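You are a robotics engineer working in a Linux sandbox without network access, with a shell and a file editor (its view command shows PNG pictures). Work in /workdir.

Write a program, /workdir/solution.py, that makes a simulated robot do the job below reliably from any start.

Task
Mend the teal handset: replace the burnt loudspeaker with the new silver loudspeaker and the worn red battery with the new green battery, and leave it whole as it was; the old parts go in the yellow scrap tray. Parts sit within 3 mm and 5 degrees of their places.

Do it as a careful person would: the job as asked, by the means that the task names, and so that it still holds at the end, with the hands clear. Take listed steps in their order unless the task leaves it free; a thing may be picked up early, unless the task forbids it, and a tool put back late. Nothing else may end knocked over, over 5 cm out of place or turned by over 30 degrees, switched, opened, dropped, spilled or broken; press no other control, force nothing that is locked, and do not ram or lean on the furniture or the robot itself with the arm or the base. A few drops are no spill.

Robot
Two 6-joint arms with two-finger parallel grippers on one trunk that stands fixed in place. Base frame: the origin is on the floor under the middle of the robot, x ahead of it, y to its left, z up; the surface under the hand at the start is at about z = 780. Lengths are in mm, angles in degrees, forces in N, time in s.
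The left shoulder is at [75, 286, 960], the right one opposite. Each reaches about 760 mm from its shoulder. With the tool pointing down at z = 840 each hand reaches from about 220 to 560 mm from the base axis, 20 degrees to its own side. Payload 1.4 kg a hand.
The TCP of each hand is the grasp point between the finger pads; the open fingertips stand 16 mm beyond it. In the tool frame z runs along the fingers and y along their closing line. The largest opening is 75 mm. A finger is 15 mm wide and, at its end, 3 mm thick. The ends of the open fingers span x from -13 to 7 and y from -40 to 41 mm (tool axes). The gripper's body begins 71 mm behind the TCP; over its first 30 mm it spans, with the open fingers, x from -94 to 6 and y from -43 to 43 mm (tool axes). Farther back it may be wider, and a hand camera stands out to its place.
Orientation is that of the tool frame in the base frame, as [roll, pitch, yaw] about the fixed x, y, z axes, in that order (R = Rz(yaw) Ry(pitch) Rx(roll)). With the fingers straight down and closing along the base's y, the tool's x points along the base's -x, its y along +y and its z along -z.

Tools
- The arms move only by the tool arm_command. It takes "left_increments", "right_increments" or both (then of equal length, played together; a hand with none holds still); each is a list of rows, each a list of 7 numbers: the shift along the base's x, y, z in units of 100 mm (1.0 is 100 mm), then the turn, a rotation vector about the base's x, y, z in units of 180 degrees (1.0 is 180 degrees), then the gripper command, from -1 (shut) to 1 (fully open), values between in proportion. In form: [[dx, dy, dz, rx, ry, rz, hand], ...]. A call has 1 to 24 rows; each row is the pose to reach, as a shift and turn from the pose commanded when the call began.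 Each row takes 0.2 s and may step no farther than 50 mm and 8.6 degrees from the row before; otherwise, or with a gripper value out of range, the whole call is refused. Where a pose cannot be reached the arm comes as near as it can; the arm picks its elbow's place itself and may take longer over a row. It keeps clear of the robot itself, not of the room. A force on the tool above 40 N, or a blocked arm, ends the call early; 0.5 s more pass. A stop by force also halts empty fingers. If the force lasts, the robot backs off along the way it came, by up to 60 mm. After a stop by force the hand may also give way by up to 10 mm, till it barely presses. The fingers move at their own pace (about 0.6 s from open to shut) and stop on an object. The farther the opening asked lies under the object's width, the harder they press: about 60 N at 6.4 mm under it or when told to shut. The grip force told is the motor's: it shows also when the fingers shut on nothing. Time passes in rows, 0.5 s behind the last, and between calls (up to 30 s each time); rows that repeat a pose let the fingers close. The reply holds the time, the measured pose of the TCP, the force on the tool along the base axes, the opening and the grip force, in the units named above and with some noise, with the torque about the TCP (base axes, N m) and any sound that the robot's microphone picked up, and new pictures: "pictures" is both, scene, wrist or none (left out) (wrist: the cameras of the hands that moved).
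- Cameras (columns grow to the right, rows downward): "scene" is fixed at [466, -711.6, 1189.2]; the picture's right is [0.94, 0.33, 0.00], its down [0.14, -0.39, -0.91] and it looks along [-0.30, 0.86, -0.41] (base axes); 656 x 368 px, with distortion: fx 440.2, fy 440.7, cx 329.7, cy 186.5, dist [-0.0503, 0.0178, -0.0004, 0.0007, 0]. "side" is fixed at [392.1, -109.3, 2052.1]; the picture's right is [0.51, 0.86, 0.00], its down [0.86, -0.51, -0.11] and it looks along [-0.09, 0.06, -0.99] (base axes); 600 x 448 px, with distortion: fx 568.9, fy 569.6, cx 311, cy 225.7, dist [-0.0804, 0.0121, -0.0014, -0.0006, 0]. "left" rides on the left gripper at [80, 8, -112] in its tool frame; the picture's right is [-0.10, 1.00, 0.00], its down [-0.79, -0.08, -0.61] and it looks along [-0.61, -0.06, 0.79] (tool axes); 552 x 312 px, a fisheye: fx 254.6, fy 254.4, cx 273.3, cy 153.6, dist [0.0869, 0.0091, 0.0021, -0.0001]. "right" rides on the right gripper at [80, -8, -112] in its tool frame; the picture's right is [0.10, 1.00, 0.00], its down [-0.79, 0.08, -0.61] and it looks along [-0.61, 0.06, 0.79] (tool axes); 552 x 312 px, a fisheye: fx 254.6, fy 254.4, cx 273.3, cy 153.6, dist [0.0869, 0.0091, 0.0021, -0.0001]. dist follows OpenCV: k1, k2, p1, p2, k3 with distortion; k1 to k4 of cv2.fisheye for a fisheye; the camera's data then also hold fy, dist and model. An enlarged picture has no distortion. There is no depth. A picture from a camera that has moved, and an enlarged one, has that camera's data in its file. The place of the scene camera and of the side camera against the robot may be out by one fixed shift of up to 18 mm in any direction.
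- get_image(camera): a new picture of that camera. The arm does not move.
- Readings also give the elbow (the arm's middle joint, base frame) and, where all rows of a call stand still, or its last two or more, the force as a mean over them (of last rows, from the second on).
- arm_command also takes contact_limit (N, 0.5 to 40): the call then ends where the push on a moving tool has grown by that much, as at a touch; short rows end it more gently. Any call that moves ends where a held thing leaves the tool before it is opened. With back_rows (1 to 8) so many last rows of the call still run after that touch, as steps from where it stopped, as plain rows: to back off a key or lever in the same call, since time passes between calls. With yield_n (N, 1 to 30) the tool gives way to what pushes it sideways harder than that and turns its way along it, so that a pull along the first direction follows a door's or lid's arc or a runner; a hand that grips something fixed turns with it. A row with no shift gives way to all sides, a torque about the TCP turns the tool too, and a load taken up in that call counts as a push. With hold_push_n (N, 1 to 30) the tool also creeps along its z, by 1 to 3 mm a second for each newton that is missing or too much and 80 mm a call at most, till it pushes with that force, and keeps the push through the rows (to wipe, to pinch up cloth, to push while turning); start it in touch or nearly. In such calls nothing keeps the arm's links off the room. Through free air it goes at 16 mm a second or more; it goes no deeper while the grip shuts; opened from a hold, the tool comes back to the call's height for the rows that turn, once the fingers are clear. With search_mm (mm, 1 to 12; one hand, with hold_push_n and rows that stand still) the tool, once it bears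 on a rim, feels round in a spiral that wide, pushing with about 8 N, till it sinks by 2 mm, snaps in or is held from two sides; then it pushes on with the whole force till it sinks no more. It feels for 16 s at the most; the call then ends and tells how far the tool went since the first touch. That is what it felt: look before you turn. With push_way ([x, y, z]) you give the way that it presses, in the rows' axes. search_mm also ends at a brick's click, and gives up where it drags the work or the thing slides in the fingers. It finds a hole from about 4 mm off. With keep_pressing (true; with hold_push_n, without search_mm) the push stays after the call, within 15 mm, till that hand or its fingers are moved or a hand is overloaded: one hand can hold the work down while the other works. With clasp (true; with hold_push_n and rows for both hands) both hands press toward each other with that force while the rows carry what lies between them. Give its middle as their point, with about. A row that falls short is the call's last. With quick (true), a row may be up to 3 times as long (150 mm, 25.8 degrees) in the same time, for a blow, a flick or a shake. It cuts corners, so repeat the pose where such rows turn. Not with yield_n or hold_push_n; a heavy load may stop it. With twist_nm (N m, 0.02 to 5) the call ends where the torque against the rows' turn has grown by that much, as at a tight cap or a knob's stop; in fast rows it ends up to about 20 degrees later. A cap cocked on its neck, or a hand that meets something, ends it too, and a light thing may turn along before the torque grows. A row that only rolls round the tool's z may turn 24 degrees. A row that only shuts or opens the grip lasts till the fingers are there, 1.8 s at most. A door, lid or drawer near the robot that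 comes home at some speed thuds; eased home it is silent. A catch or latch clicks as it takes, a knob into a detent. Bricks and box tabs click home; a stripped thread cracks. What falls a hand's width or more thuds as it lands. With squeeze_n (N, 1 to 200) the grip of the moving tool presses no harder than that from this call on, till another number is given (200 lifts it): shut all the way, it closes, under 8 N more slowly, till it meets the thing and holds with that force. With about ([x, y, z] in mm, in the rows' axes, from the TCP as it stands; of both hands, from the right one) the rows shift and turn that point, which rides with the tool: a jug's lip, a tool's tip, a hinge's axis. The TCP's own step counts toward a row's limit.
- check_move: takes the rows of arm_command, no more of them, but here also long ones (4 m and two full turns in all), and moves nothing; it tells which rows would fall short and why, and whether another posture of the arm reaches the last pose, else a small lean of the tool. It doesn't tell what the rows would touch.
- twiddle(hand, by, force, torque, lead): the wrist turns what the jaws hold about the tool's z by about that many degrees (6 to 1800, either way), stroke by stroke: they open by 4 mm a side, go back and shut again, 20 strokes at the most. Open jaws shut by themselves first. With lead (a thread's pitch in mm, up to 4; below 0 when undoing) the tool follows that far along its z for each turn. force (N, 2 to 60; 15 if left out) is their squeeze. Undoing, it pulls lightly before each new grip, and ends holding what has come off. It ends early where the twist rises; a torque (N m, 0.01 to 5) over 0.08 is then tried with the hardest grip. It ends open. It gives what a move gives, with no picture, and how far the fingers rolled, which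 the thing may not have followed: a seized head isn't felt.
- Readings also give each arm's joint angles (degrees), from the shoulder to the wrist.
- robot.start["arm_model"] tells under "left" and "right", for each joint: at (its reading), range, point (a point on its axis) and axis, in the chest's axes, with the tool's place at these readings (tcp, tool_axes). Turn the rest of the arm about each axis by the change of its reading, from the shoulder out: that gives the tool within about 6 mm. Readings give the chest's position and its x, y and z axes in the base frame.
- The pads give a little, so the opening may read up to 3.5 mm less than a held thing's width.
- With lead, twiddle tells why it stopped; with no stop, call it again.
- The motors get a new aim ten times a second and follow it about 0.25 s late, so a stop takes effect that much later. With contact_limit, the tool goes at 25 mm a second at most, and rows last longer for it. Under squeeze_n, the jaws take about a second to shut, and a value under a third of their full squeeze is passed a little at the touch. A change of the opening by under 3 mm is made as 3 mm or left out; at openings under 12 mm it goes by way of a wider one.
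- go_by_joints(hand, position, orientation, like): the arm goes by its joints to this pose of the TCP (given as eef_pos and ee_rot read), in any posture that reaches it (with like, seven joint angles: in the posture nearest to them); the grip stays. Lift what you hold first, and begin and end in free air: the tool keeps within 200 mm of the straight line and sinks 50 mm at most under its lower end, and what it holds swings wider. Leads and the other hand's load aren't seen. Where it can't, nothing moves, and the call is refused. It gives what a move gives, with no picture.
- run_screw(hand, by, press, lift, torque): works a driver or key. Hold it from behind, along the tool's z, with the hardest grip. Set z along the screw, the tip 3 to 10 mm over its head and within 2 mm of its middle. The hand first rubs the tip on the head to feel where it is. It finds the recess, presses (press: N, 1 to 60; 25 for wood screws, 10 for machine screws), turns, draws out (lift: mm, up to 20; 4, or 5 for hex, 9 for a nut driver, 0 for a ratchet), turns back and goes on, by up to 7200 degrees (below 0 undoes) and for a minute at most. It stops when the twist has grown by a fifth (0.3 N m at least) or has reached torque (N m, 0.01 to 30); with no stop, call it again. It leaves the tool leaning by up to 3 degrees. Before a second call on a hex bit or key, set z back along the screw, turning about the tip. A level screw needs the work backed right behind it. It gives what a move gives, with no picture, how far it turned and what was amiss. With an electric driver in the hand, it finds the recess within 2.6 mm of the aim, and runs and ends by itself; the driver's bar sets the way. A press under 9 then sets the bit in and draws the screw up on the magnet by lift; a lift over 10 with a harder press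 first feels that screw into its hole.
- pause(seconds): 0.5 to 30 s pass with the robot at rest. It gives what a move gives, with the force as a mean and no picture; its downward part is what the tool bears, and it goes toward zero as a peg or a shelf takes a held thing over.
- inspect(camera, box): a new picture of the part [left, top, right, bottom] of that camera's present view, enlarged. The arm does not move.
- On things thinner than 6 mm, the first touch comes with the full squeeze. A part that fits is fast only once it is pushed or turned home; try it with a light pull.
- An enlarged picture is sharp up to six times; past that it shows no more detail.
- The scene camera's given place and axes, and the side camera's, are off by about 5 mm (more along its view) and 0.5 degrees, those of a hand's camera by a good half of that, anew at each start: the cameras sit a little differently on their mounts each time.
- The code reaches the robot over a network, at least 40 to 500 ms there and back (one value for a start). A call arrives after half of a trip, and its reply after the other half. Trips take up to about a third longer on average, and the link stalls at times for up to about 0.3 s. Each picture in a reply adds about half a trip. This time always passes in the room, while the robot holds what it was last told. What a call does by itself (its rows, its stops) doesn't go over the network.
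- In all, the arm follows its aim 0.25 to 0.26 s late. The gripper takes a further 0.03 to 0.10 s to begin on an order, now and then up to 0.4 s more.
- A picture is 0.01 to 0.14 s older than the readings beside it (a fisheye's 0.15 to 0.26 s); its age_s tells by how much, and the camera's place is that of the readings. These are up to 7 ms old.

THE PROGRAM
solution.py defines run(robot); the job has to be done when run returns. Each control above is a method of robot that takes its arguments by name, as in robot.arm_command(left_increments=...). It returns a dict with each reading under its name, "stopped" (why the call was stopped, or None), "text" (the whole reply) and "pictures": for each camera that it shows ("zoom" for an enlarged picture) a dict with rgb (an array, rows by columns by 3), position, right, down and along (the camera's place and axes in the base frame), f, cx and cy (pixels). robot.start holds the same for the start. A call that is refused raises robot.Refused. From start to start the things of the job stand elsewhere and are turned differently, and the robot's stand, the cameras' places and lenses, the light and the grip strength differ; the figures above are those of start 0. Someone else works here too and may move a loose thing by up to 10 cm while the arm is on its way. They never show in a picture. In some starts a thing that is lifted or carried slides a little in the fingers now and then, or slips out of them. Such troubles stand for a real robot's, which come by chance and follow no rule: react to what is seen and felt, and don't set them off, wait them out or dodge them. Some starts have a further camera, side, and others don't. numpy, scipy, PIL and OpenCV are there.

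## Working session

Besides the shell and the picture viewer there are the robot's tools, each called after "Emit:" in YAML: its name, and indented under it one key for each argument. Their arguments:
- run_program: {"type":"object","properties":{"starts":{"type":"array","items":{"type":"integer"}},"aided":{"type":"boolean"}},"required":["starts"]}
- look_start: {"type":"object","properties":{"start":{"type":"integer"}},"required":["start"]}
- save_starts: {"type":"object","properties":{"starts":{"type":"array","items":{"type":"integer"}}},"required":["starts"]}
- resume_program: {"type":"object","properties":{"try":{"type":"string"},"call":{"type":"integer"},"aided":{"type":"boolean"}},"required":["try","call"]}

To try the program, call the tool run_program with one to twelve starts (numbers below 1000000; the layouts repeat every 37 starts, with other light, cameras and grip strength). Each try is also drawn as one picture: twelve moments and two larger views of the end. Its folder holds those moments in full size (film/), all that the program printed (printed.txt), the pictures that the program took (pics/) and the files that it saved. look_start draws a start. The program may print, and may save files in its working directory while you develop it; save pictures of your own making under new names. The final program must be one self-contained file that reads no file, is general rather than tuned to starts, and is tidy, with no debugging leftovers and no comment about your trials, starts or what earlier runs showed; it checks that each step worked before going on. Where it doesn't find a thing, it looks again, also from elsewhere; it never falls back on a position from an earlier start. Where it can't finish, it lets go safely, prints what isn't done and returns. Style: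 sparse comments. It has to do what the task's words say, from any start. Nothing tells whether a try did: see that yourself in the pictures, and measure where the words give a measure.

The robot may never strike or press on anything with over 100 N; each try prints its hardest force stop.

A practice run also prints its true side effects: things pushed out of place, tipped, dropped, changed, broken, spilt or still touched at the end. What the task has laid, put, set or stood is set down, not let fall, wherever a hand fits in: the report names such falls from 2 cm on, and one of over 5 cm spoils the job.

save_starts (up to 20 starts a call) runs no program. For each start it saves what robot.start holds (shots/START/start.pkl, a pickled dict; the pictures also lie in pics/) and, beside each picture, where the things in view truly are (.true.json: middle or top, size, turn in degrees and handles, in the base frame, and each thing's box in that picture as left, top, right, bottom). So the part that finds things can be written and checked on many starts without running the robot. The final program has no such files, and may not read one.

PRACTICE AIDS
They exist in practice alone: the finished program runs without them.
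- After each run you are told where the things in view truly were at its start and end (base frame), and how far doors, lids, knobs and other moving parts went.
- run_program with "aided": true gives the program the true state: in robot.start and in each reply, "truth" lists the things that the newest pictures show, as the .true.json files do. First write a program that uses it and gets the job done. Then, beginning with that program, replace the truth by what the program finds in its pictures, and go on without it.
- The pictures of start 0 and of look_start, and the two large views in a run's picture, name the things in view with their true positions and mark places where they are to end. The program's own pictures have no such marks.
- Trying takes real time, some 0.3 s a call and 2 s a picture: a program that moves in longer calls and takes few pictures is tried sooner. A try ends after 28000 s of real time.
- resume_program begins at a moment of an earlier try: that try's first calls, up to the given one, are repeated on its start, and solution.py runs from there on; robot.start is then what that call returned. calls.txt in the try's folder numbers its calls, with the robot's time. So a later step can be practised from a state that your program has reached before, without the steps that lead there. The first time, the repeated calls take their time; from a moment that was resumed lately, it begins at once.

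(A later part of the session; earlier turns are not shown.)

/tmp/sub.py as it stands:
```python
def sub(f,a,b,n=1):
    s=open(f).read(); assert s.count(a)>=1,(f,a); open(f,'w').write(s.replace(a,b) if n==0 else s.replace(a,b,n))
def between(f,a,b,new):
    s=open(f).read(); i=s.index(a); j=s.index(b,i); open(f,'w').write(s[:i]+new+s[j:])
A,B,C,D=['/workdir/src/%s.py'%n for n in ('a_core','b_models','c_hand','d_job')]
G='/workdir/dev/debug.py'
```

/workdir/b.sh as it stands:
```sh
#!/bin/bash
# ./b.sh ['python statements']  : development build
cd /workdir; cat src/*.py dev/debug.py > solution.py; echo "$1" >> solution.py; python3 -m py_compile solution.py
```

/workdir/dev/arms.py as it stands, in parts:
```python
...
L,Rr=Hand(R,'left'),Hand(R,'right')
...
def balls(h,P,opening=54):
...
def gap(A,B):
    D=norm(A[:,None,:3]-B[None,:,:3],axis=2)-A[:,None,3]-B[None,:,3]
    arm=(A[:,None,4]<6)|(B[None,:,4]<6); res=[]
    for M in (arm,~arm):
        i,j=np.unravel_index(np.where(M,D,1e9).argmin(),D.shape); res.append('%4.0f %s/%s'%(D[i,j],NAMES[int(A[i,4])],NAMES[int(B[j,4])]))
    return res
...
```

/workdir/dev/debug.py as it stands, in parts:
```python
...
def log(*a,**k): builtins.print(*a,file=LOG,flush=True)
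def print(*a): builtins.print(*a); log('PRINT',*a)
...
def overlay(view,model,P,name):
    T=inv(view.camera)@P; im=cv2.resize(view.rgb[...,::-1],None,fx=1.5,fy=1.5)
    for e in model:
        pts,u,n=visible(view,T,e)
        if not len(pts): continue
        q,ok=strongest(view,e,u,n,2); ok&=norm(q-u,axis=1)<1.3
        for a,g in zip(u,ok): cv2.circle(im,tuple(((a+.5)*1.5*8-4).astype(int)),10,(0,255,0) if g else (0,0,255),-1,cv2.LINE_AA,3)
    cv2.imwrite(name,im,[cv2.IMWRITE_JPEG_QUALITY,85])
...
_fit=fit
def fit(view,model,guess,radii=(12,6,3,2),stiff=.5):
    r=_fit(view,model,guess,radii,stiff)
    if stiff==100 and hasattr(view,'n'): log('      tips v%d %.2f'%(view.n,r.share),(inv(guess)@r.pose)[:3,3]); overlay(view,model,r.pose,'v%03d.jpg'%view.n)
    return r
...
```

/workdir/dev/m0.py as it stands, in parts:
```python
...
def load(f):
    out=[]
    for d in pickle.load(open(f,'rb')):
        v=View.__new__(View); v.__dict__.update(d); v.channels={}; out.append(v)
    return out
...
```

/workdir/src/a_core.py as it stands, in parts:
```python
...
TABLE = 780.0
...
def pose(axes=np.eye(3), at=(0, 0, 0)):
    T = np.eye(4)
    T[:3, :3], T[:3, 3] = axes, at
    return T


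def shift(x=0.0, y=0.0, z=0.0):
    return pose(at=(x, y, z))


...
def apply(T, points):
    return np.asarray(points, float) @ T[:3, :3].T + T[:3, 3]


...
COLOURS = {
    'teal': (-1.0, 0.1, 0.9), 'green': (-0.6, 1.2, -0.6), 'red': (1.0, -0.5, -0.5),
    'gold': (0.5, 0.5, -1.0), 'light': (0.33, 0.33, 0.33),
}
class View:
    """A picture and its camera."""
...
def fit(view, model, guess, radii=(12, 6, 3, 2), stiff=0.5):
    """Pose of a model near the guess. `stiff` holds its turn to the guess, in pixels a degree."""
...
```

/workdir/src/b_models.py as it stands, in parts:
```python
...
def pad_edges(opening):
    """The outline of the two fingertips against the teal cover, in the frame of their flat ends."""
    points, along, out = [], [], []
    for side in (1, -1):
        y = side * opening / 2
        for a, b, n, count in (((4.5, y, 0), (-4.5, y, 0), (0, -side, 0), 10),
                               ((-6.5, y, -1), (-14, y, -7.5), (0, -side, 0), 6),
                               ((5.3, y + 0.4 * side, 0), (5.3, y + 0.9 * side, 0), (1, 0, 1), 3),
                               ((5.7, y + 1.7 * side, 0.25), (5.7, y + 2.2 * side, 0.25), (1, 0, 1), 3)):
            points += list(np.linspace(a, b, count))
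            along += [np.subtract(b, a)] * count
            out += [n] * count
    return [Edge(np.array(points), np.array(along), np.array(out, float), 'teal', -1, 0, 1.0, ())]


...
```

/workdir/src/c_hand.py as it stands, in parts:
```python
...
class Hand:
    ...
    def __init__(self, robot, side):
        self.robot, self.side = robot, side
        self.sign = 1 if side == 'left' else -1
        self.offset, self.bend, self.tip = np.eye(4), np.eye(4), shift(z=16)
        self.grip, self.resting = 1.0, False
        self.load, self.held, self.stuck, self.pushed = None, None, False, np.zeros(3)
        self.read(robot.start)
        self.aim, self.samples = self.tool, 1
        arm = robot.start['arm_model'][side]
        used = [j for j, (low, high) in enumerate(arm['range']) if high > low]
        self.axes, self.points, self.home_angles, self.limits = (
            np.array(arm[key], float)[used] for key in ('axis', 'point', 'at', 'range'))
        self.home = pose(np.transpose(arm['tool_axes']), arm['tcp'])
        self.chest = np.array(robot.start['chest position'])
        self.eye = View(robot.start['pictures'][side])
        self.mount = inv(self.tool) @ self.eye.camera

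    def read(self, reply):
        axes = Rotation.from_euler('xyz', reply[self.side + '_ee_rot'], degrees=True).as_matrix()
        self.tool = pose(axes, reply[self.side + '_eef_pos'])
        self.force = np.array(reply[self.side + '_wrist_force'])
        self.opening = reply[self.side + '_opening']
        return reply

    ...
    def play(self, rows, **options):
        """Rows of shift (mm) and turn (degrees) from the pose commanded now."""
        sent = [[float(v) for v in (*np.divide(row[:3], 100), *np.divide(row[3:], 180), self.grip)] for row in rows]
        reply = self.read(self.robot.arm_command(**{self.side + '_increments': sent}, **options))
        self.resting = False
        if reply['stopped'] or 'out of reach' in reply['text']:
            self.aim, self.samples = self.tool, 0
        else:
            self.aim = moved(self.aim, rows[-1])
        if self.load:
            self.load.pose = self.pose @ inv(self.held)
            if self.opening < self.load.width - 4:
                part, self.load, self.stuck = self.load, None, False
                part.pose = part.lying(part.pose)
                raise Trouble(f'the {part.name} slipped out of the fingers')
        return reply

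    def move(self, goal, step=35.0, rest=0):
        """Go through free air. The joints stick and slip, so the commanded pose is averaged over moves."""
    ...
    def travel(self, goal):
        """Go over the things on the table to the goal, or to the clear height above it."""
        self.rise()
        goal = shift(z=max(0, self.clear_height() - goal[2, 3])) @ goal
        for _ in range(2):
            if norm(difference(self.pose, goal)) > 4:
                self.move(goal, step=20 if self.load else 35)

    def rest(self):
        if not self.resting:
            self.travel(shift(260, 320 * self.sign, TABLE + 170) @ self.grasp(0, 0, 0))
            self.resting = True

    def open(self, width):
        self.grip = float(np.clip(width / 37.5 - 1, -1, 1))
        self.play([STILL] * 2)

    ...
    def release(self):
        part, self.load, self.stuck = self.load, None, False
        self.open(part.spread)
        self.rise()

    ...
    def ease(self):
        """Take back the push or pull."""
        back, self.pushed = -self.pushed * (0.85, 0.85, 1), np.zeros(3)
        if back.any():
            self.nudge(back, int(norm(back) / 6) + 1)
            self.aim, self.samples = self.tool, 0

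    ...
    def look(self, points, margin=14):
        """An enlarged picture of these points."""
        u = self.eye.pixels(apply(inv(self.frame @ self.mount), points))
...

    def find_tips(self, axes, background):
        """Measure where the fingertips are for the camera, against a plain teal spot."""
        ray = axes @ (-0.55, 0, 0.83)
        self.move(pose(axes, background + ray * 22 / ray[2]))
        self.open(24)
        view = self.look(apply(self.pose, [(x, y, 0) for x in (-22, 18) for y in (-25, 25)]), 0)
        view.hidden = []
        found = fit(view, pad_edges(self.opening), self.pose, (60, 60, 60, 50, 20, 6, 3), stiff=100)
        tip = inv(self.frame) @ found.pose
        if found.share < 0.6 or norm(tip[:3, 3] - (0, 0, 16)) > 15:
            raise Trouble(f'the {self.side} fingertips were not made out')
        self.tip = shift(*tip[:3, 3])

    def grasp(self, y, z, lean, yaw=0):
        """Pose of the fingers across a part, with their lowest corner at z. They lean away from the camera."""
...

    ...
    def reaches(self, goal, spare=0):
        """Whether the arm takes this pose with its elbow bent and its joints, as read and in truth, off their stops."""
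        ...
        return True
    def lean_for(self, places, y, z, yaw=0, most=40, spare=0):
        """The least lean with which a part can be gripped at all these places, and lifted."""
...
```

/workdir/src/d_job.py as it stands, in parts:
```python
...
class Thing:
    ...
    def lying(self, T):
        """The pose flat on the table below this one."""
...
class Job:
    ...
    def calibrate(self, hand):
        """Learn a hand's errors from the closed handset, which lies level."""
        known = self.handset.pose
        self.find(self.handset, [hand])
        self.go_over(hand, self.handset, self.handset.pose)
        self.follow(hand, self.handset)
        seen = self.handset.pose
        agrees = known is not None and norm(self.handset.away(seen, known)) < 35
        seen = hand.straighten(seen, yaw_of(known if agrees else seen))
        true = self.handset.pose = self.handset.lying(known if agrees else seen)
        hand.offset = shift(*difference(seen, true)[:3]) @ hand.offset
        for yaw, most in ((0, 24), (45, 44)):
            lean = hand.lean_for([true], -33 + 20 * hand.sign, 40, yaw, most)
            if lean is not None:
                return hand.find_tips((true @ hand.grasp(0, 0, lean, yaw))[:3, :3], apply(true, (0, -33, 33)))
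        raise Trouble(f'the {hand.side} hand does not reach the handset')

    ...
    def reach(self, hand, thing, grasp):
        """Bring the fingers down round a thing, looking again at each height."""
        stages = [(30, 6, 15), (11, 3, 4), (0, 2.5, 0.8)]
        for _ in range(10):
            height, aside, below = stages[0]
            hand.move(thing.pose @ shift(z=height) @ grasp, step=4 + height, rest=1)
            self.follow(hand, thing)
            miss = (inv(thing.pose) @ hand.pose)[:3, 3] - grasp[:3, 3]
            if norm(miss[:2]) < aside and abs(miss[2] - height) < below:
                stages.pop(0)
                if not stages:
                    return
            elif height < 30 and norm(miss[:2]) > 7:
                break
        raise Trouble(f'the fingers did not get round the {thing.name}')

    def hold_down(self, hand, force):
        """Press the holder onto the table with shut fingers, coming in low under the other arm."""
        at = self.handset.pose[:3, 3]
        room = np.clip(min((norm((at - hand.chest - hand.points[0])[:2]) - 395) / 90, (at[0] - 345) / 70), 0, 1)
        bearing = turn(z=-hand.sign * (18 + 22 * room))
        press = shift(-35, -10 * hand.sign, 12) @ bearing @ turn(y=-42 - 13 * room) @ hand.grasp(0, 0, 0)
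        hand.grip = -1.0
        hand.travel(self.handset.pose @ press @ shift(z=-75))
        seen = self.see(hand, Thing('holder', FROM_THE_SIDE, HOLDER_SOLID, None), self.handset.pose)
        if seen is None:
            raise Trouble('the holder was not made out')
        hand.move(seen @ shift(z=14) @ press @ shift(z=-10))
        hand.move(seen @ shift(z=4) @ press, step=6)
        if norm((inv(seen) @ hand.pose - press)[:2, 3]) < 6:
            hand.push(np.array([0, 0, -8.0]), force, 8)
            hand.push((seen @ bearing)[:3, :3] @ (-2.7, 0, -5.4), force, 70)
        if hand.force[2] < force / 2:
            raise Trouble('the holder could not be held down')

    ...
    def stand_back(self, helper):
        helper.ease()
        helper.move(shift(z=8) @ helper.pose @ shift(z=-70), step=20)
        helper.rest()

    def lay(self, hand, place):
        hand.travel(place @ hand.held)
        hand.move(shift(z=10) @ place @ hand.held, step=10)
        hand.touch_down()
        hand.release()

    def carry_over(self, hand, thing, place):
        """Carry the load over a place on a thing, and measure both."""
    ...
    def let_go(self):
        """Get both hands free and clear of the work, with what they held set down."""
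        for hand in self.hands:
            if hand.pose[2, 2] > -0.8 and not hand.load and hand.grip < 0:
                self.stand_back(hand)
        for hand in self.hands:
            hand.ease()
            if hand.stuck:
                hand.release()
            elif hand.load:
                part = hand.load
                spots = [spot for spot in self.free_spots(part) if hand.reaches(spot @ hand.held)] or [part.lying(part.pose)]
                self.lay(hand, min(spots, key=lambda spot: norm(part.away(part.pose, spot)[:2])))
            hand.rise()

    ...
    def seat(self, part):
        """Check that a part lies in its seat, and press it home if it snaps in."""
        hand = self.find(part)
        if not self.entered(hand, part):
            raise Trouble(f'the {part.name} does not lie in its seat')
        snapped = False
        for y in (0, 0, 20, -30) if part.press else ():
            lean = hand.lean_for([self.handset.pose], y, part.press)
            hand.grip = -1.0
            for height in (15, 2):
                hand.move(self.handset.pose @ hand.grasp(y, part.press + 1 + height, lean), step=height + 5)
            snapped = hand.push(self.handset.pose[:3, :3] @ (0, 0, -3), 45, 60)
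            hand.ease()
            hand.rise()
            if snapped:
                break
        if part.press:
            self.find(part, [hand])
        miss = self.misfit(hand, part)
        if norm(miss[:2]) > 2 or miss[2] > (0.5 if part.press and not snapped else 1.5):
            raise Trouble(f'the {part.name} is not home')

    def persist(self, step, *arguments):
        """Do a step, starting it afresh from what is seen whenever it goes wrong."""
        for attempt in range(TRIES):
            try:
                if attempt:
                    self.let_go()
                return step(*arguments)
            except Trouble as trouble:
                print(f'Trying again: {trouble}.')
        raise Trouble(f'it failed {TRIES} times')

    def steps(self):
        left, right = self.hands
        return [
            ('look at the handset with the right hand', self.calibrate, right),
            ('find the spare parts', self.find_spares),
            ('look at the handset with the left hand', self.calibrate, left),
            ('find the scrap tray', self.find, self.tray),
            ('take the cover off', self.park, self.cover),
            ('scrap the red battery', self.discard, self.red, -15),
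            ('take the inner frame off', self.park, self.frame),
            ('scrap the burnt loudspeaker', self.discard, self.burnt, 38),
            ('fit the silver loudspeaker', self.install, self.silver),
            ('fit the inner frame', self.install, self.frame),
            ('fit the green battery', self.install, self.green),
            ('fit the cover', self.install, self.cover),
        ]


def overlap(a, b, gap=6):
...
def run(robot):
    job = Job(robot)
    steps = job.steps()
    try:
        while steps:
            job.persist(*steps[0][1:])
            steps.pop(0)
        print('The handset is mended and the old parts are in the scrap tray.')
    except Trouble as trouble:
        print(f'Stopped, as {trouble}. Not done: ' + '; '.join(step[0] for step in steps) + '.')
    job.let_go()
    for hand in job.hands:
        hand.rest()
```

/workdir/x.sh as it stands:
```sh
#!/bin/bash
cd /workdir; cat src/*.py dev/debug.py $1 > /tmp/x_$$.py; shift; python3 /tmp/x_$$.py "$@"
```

View /tmp/m.jpg

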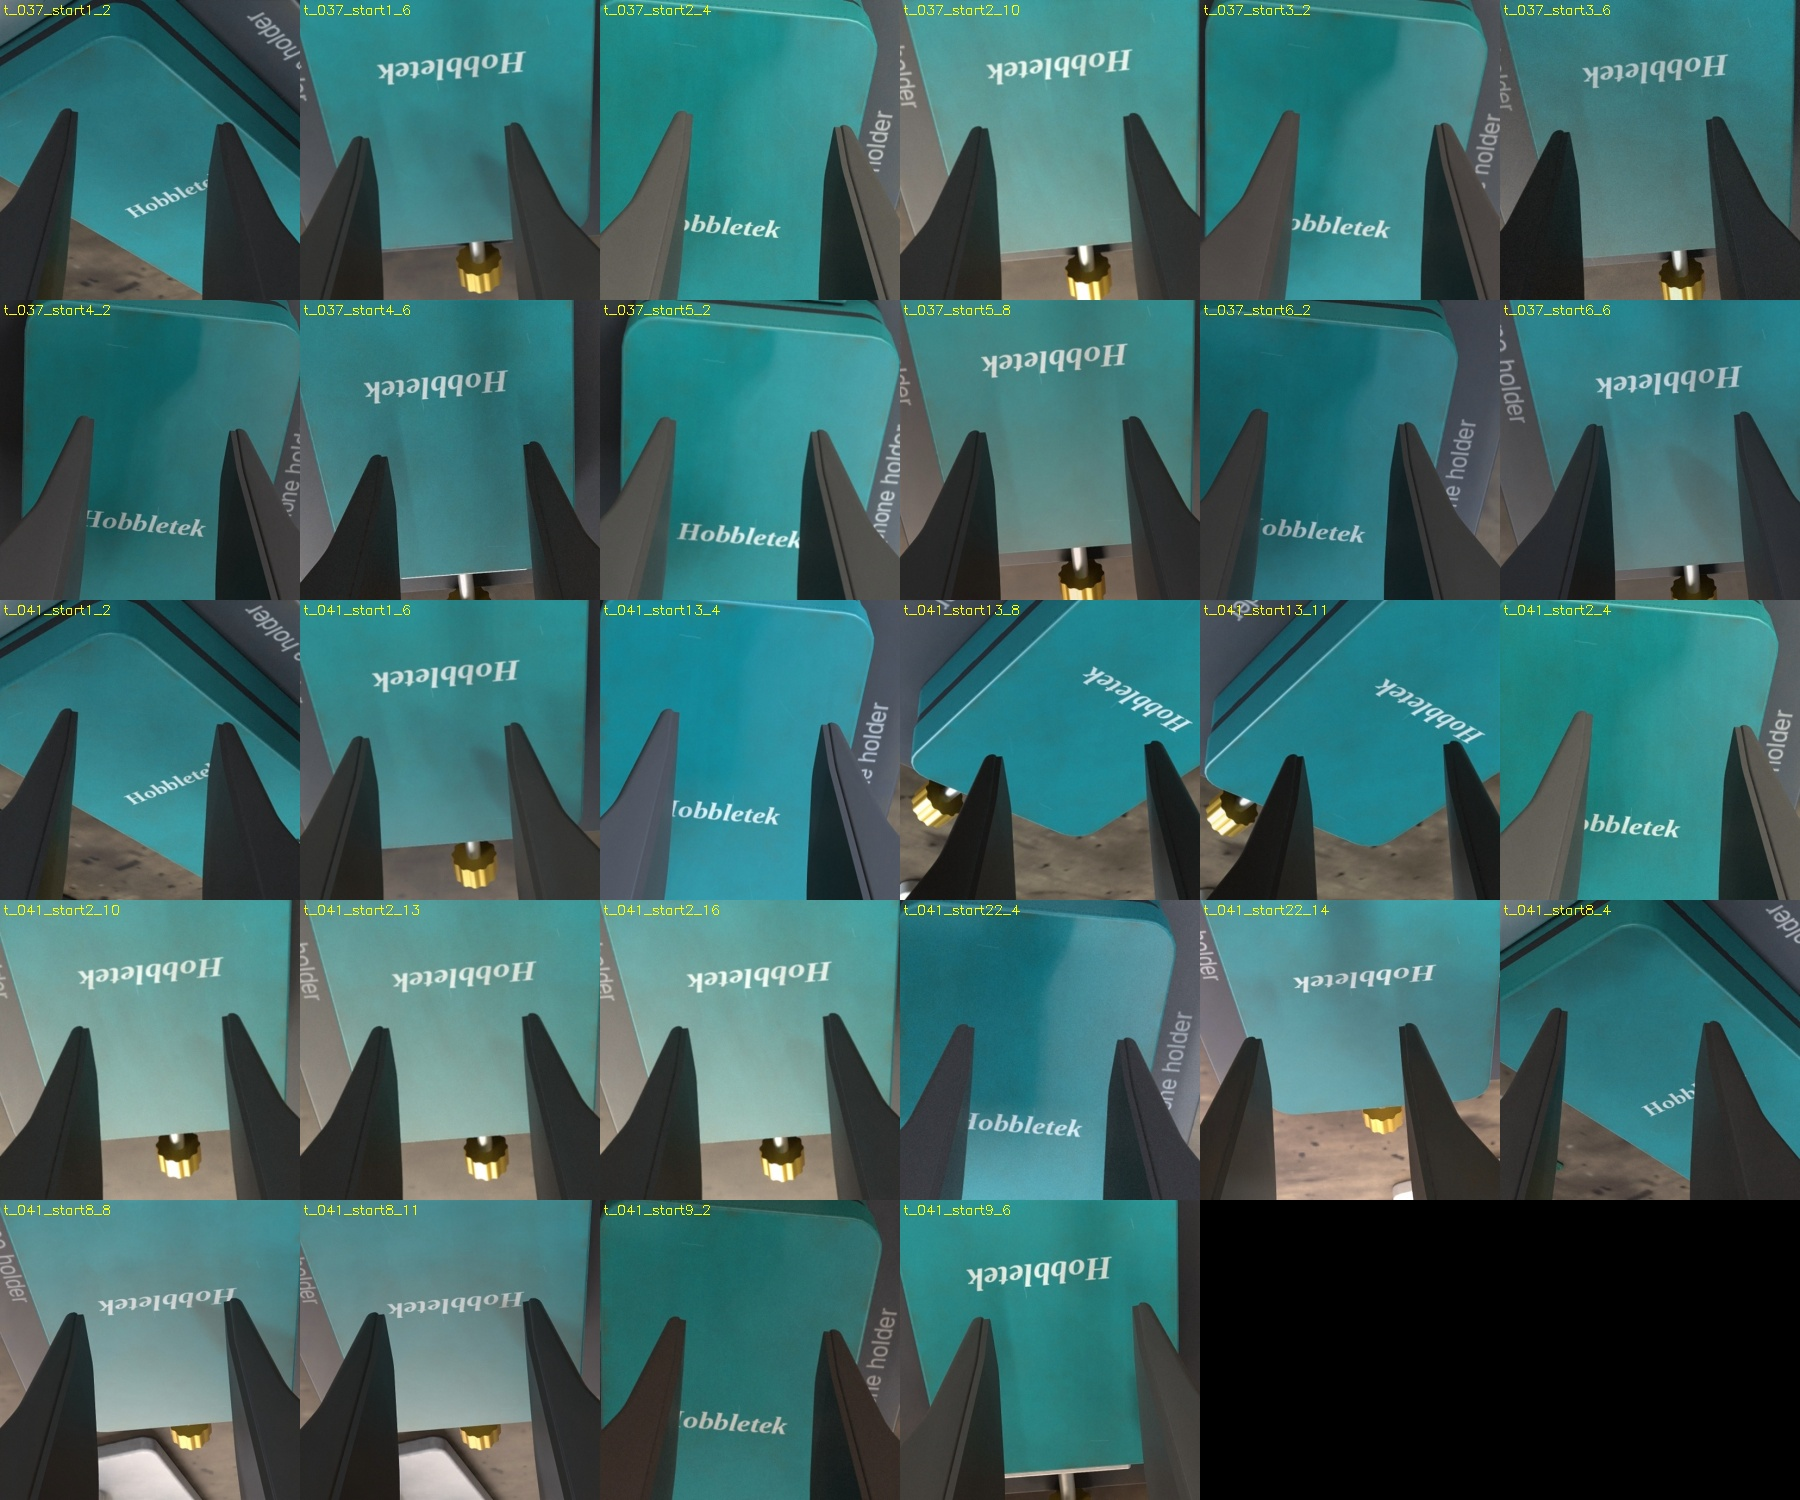

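```bash
cd /workdir && cat > /tmp/t2.py <<'EOF'
V=[]
for n,d,t in pickle.load(open('/tmp/tips.pkl','rb')):
    v=View.__new__(View); v.__dict__.update(d); v.hidden=[]; V.append((n,v,t))
COLOURS['c1']=(-0.6,0.6,0.6); COLOURS['c2']=(-0.4,0.7,0.5)
for n,v,t in V:
    row=[]
    for ch in ('teal','c1','c2'):
        M=[e._replace(channel=ch) for e in pad_edges(v.opening)]
        r=_fit(v,M,v.pose,(60,60,60,50,20,6,3),100); row.append('%.2f %s'%(r.share,(inv(v.pose)@r.pose)[:3,3]))
    builtins.print(n,v.side[0],*row,sep=' | ')
EOF
./x.sh /tmp/t2.py
```

```text
037_start1 | r | 0.98 [ 1.38  0.89 -1.12] | 0.98 [ 1.35  0.91 -1.07] | 0.98 [ 1.35  0.91 -1.06]
037_start1 | l | 1.00 [-0.29 -1.31 -0.14] | 1.00 [-0.32 -1.31 -0.09] | 1.00 [-0.32 -1.31 -0.08]
037_start2 | r | 1.00 [ 3.71  2.12 -3.59] | 1.00 [ 3.66  2.13 -3.5 ] | 1.00 [ 3.65  2.13 -3.49]
037_start2 | l | 0.95 [-1.87 -0.94  1.42] | 1.00 [-1.98 -0.95  1.65] | 1.00 [-1.99 -0.95  1.66]
037_start3 | r | 0.98 [-0.06  3.82  1.45] | 0.98 [-0.09  3.82  1.52] | 0.98 [-0.09  3.82  1.52]
037_start3 | l | 0.95 [-0.82 -1.79  0.13] | 1.00 [-0.93 -1.8   0.29] | 1.00 [-0.93 -1.8   0.29]
037_start4 | r | 1.00 [-2.59  4.29  3.11] | 1.00 [-2.6   4.28  3.12] | 1.00 [-2.61  4.28  3.12]
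037_start4 | l | 1.00 [-2.89  1.07 -1.34] | 1.00 [-2.9   1.06 -1.32] | 1.00 [-2.91  1.06 -1.3 ]
037_start5 | r | 0.98 [ 0.19 -1.04  0.52] | 1.00 [ 0.2  -1.05  0.51] | 1.00 [ 0.21 -1.05  0.5 ]
037_start5 | l | 0.84 [-0.57 -0.69 -3.51] | 1.00 [-0.56 -0.7  -3.54] | 1.00 [-0.57 -0.7  -3.54]
037_start6 | r | 1.00 [-0.83 -2.06  4.31] | 1.00 [-0.87 -2.06  4.33] | 1.00 [-0.88 -2.06  4.34]
037_start6 | l | 0.86 [-4.02  0.32  7.02] | 1.00 [-4.21  0.31  7.37] | 1.00 [-4.22  0.31  7.38]
041_start1 | r | 0.91 [ 1.46  0.97 -1.11] | 0.95 [ 1.41  0.99 -1.02] | 1.00 [ 1.42  0.98 -1.03]
041_start1 | l | 0.95 [ 0.23 -1.6   0.18] | 1.00 [ 0.21 -1.6   0.21] | 1.00 [ 0.21 -1.6   0.21]
041_start13 | r | 0.98 [ 4.08  1.75 -4.35] | 1.00 [ 4.07  1.75 -4.33] | 1.00 [ 4.07  1.75 -4.33]
041_start13 | l | 0.73 [ 0.27  3.13 -7.23] | 0.36 [ 5.73  3.27 -4.77] | 0.41 [ 5.7   3.26 -4.77]
041_start13 | l | 0.80 [ 0.72  3.09 -7.34] | 0.91 [ 0.7   3.09 -7.29] | 1.00 [ 0.7   3.09 -7.29]
041_start2 | r | 0.98 [ 3.75  2.12 -3.64] | 1.00 [ 3.7   2.13 -3.56] | 1.00 [ 3.69  2.13 -3.54]
041_start2 | l | 0.45 [-2.77 -0.83  3.46] | 1.00 [-2.78 -0.87  3.52] | 1.00 [-2.78 -0.88  3.52]
041_start2 | l | 0.45 [-5.01 -0.93  7.36] | 1.00 [-2.59 -1.09  3.29] | 1.00 [-2.59 -1.09  3.29]
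041_start2 | l | 0.57 [-2.56 -0.88  2.82] | 1.00 [-2.56 -0.93  2.82] | 1.00 [-2.56 -0.93  2.82]
041_start22 | r | 1.00 [ 1.86 -1.1  -6.91] | 1.00 [ 1.78 -1.09 -6.79] | 0.98 [ 1.78 -1.09 -6.78]
041_start22 | l | 0.82 [-1.91 -4.16 -0.96] | 0.34 [ 4.66 -4.15  4.34] | 0.34 [ 4.67 -4.15  4.35]
041_start8 | r | 0.93 [ 0.76 -1.15  0.84] | 0.98 [ 0.73 -1.15  0.87] | 1.00 [ 0.74 -1.15  0.87]
041_start8 | l | 0.39 [ 6.36 -0.13 -2.63] | 1.00 [ 6.4  -0.13 -2.73] | 1.00 [ 6.4  -0.13 -2.72]
041_start8 | l | 0.34 [ 6.77  0.11 -2.83] | 1.00 [ 6.68  0.05 -2.62] | 1.00 [ 6.68  0.05 -2.61]
041_start9 | r | 0.98 [-1.02  0.97  0.04] | 0.98 [-1.04  0.97  0.06] | 0.98 [-1.04  0.97  0.06]
041_start9 | l | 1.00 [ 4.41  3.38 -3.86] | 1.00 [ 4.4   3.38 -3.84] | 1.00 [ 4.39  3.38 -3.84]
```

```bash
cd /workdir && sed -i '/^for n,v,t in V:/,$d' /tmp/t2.py && cat >> /tmp/t2.py <<'EOF'
for n,v,t in V:
    M=[e._replace(channel='c2') for e in pad_edges(v.opening)]
    R=[_fit(v,M,v.pose@shift(x=x),(60,40,30,20,10,6,3),100) for x in (-8,-4,0,4,8)]
    r=max(R,key=merit)
    builtins.print(n,v.side[0],np.array([q.share for q in R]),(inv(v.pose)@r.pose)[:3,3])
EOF
./x.sh /tmp/t2.py
```

```text
037_start1 r [0.98 0.98 0.98 0.98 0.34] [ 1.35  0.91 -1.06]
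037_start1 l [1.   1.   1.   1.   0.25] [-0.32 -1.31 -0.08]
037_start2 r [1. 1. 1. 1. 1.] [ 3.65  2.13 -3.49]
037_start2 l [1.   1.   1.   1.   0.27] [-1.99 -0.95  1.66]
037_start3 r [0.98 0.98 0.98 0.98 0.98] [-0.09  3.82  1.52]
037_start3 l [1.   1.   1.   1.   0.34] [-0.93 -1.8   0.29]
037_start4 r [1. 1. 1. 1. 1.] [-2.61  4.28  3.12]
037_start4 l [1.   1.   1.   0.25 0.25] [-2.91  1.06 -1.3 ]
037_start5 r [1. 1. 1. 1. 1.] [ 0.21 -1.05  0.49]
037_start5 l [1.   1.   1.   1.   0.27] [-0.57 -0.7  -3.54]
037_start6 r [1. 1. 1. 1. 1.] [-0.88 -2.06  4.34]
037_start6 l [1.   1.   1.   1.   0.45] [-4.22  0.31  7.38]
041_start1 r [1.  1.  1.  1.  0.3] [ 1.42  0.98 -1.03]
041_start1 l [1.   1.   1.   1.   0.34] [ 0.2  -1.6   0.22]
041_start13 r [1. 1. 1. 1. 1.] [ 4.07  1.75 -4.33]
041_start13 l [0.98 0.98 0.39 0.39 0.39] [ 0.3   3.13 -7.27]
041_start13 l [1.   1.   0.48 0.48 0.27] [ 0.7   3.09 -7.29]
041_start2 r [1. 1. 1. 1. 1.] [ 3.69  2.13 -3.54]
041_start2 l [1.   1.   1.   1.   0.34] [-2.78 -0.88  3.52]
041_start2 l [1.   1.   1.   1.   0.41] [-2.59 -1.09  3.29]
041_start2 l [1.   1.   1.   1.   0.27] [-2.56 -0.93  2.82]
041_start22 r [0.98 0.98 0.98 0.98 0.98] [ 1.78 -1.09 -6.78]
041_start22 l [1.   1.   0.34 0.34 0.34] [-1.9  -4.16 -0.95]
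041_start8 r [1.  1.  1.  1.  0.3] [ 0.74 -1.15  0.87]
041_start8 l [1. 1. 1. 1. 1.] [ 6.4  -0.13 -2.71]
041_start8 l [1. 1. 1. 1. 1.] [ 6.68  0.05 -2.61]
041_start9 r [0.98 0.98 0.98 0.98 0.98] [-1.04  0.97  0.06]
041_start9 l [1.   1.   1.   1.   0.41] [ 4.39  3.38 -3.83]
```

```bash
cd /workdir && python3 - <<'EOF'
exec(open('/tmp/sub.py').read())
sub(A,"'light': (0.33, 0.33, 0.33),","'light': (0.33, 0.33, 0.33), 'cyan': (-0.4, 0.7, 0.5),")
sub(B,"np.array(out, float), 'teal', -1","np.array(out, float), 'cyan', -1")
between(C,"        self.move(pose(axes, background","        tip = inv(self.frame)","""        self.move(pose(axes, background + ray * 22 / ray[2]) @ shift(x=5))
        self.open(24)
        view = self.look(apply(self.pose, [(x, y, 0) for x in (-22, 18) for y in (-25, 25)]), 0)
        view.hidden = []
        found = max((fit(view, pad_edges(self.opening), self.pose @ shift(x=x), (60, 40, 30, 20, 10, 6, 3), stiff=100)
                     for x in (-9, -3, 3)), key=merit)
""")
sub(C,"if found.share < 0.6 or","if found.share < 0.75 or")
sub(D,"hand.lean_for([true], -33 + 20 * hand.sign, 40, yaw, most)","hand.lean_for([true], -22 + 20 * hand.sign, 45, yaw, most)")
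sub(D,"apply(true, (0, -33, 33))","apply(true, (0, -22, 33))")
sub(G,"log('      tips v%d %.2f'%(view.n,r.share),(inv(guess)@r.pose)[:3,3]); overlay(view,model,r.pose,'v%03d.jpg'%view.n)","log('      tips v%d %.2f'%(view.n,r.share),(inv(view.pose)@r.pose)[:3,3])")
EOF
cat dev/arms.py > /tmp/r1.py; cat >> /tmp/r1.py <<'EOF'
def restpose(h,x,y,z,yaw=0,lean=0): return shift(x,y*h.sign,TABLE+z)@h.grasp(0,0,lean,yaw)
W=[]
for x in range(250,560,50):
    for y in range(0,340,25):
        for yaw,most in ((0,40),(30,40),(45,40)):
            l=Rr.lean_for([shift(x,y,TABLE)],0,5,yaw,most)
            if l is not None:
                for z in (5,85): W.append(((x,y,yaw,l,z),balls(Rr,shift(x,y,TABLE)@Rr.grasp(0,z,l,yaw))[0]))
W=[w for w in W if w[1] is not None]
builtins.print(len(W),'max y per x',{x:max(w[0][1] for w in W if w[0][0]==x) for x in set(w[0][0] for w in W)})
builtins.print('case',gap(balls(Rr,shift(305,107,TABLE+85)@Rr.grasp(0,0,2))[0],balls(L,restpose(L,260,320,170))[0]))
def g(A,B): return (norm(A[:,None,:3]-B[None,:,:3],axis=2)-A[:,None,3]-B[None,:,3]).min()
for c in ((260,320,170),(260,400,170),(260,450,170),(220,480,170),(260,500,170),(300,450,170),(200,450,170),(260,450,170,-30)):
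    B,q=balls(L,restpose(L,*c))
    if B is None: builtins.print(c,None); continue
    G=[(g(A,B),k) for k,A in W]; builtins.print(c,L.reaches(restpose(L,*c)),q,min(G),sum(a<60 for a,k in G))
EOF
./x.sh /tmp/r1.py
```

```text
372 max y per x {450: 200, 550: 100, 300: 275, 400: 250, 500: 150, 250: 300, 350: 275}
case ['  11 housing/body', '  51 body/finger']
(260, 320, 170) True [  6.86 -15.65 121.21  74.42  90.01 -83.14] (np.float64(-47.8748941473298), (250, 300, 0, 38, 85)) 146
(260, 400, 170) True [ -15.64  -14.21  120.15   74.01   90.03 -105.64] (np.float64(-2.845562361558734), (250, 300, 45, 40, 85)) 65
(260, 450, 170) False [ -27.95   -9.96  116.84   73.12   90.   -117.95] (np.float64(26.141241925892288), (250, 300, 45, 40, 85)) 12
(220, 480, 170) False [ -40.4   -13.62  119.71   73.9    90.   -130.4 ] (np.float64(57.79457164002059), (250, 300, 45, 40, 85)) 2
(260, 500, 170) False [ -37.99   -3.94  111.58   72.36   90.   -127.99] (np.float64(56.77709335775748), (250, 300, 45, 40, 5)) 1
(300, 450, 170) False [ -23.85   -2.05  109.79   72.25   90.   -113.85] (np.float64(39.62303166102297), (250, 300, 45, 40, 85)) 11
(200, 450, 170) False [ -37.18  -21.5   125.1    76.39   90.   -127.18] (np.float64(26.554535787636972), (250, 300, 45, 40, 85)) 9
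(260, 450, 170, -30) False [ -32.17  -13.57  119.67   73.89   90.   -152.15] (np.float64(25.608393963661506), (250, 300, 45, 40, 85)) 11
```

```bash
cd /workdir && sed -i '/^for c in/,$d' /tmp/r1.py && cat >> /tmp/r1.py <<'EOF'
builtins.print(L.limits.T,Rr.limits.T)
for c in ((260,420,170,0),(260,450,170,30),(260,480,170,30),(260,500,170,30),(300,480,170,20),(330,480,170,10),(260,500,170,45),(300,500,170,30),(300,500,130,30),(300,530,170,30)):
    B,q=balls(L,restpose(L,*c))
    if B is None: builtins.print(c,None); continue
    G=[(round(g(A,B)),k) for k,A in W]; builtins.print(c,L.reaches(restpose(L,*c)),Rr.reaches(restpose(Rr,*c)),q,min(G),sum(a<60 for a,k in G))
EOF
./x.sh /tmp/r1.py
```

```text
372 max y per x {450: 200, 550: 100, 300: 275, 400: 250, 500: 150, 250: 300, 350: 275}
case ['  11 housing/body', '  51 body/finger']
[[-148.  -88.    2.  -88.    2. -118.]
 [ 173.  118.  175.   88.  178.  118.]] [[-148.  -88.    2.  -88.    2. -118.]
 [ 173.  118.  175.   88.  178.  118.]]
(260, 420, 170, 0) False False [ -20.75  -12.84  119.11   73.63   90.08 -110.73] (6, (250, 300, 45, 40, 85)) 38
(260, 450, 170, 30) True True [-26.78  -5.07 112.63  72.41  90.01 -86.78] (38, (250, 300, 0, 38, 85)) 12
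(260, 480, 170, 30) True True [-32.61  -1.8  109.55  72.25  89.99 -92.62] (55, (250, 300, 45, 40, 5)) 2
(260, 500, 170, 30) True True [-36.13   0.64 107.13  72.22  89.99 -96.14] (55, (250, 300, 45, 40, 5)) 2
(300, 480, 170, 20) True True [-28.51   3.98 103.68  72.36  89.99 -98.52] (48, (250, 300, 45, 40, 85)) 2
(330, 480, 170, 10) True True [ -26.19    8.13   99.05   72.8    90.   -106.2 ] (42, (250, 300, 45, 40, 85)) 3
(260, 500, 170, 45) True True [-36.19   3.13 104.56  72.3   89.99 -81.19] (52, (250, 300, 45, 40, 85)) 2
(300, 500, 170, 30) True True [-31.74   7.85  99.36  72.78  89.99 -91.74] (45, (250, 300, 45, 40, 85)) 2
(300, 500, 130, 30) True True [-31.74   9.05 107.16  63.78  89.99 -91.74] (43, (250, 300, 45, 40, 85)) 2
(300, 530, 170, 30) True True [-36.24  11.5   95.07  73.41  89.99 -96.25] (43, (250, 300, 45, 40, 85)) 2
```

View /workdir/start0/pics/000_side.png

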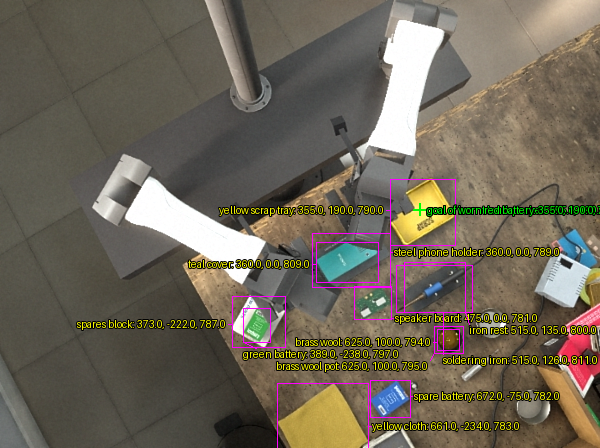

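```bash
cd /workdir && python3 - <<'EOF'
exec(open('/tmp/sub.py').read())
sub(C,"shift(260, 320 * self.sign, TABLE + 170) @ self.grasp(0, 0, 0)","shift(260, 480 * self.sign, TABLE + 170) @ self.grasp(0, 0, 0, 30)")
sub(C,"self.grip, self.resting = 1.0, False","self.grip, self.resting, self.helping = 1.0, False, False")
sub(C,"""                part, self.load, self.stuck = self.load, None, False
                part.pose = part.lying(part.pose)
""","""                part = self.load
                part.pose = part.pose if self.stuck else part.lying(part.pose)
                self.load, self.stuck = None, False
""")
sub(D,"        for _ in range(10):\n            height, aside","        for _ in range(14):\n            height, aside")
sub(D,"        hand.grip = -1.0\n        hand.travel(self.handset.pose @ press","        hand.grip, hand.helping = -1.0, True\n        hand.travel(self.handset.pose @ press")
sub(D,"        helper.ease()\n        helper.move(","        helper.ease()\n        helper.helping = False\n        helper.move(")
sub(D,"if hand.pose[2, 2] > -0.8 and not hand.load and hand.grip < 0:","if hand.helping:")
sub(D,"            hand.release()\n        self.seat(part)","            hand.release()\n            part.pose = self.handset.pose\n        self.seat(part)")
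sub(D,"            lean = hand.lean_for([self.handset.pose], y, part.press)\n","            lean = hand.lean_for([self.handset.pose], y, part.press)\n            if lean is None:\n                continue\n")
sub(D,"            except Trouble as trouble:\n                print(f'Trying again","            except (Trouble, self.robot.Refused) as trouble:\n                print(f'Trying again")
sub(D,"""            ('fit the cover', self.install, self.cover),
""","""            ('fit the cover', self.install, self.cover),
            ('check that the red battery is still in the tray', self.discard, self.red, -15),
            ('check that the burnt loudspeaker is still in the tray', self.discard, self.burnt, 38),
""")
sub(D,"""    def persist(self""","""    def stand_clear(self):
        self.let_go()
        for hand in self.hands:
            hand.rest()

    def persist(self""")
sub(D,"""    job.let_go()
    for hand in job.hands:
        hand.rest()""","""    try:
        job.persist(job.stand_clear)
    except Trouble:
        print('Not done: take the hands clear.')""")
EOF
./b.sh 'TRIES=5'
```

```text
(no output)
```

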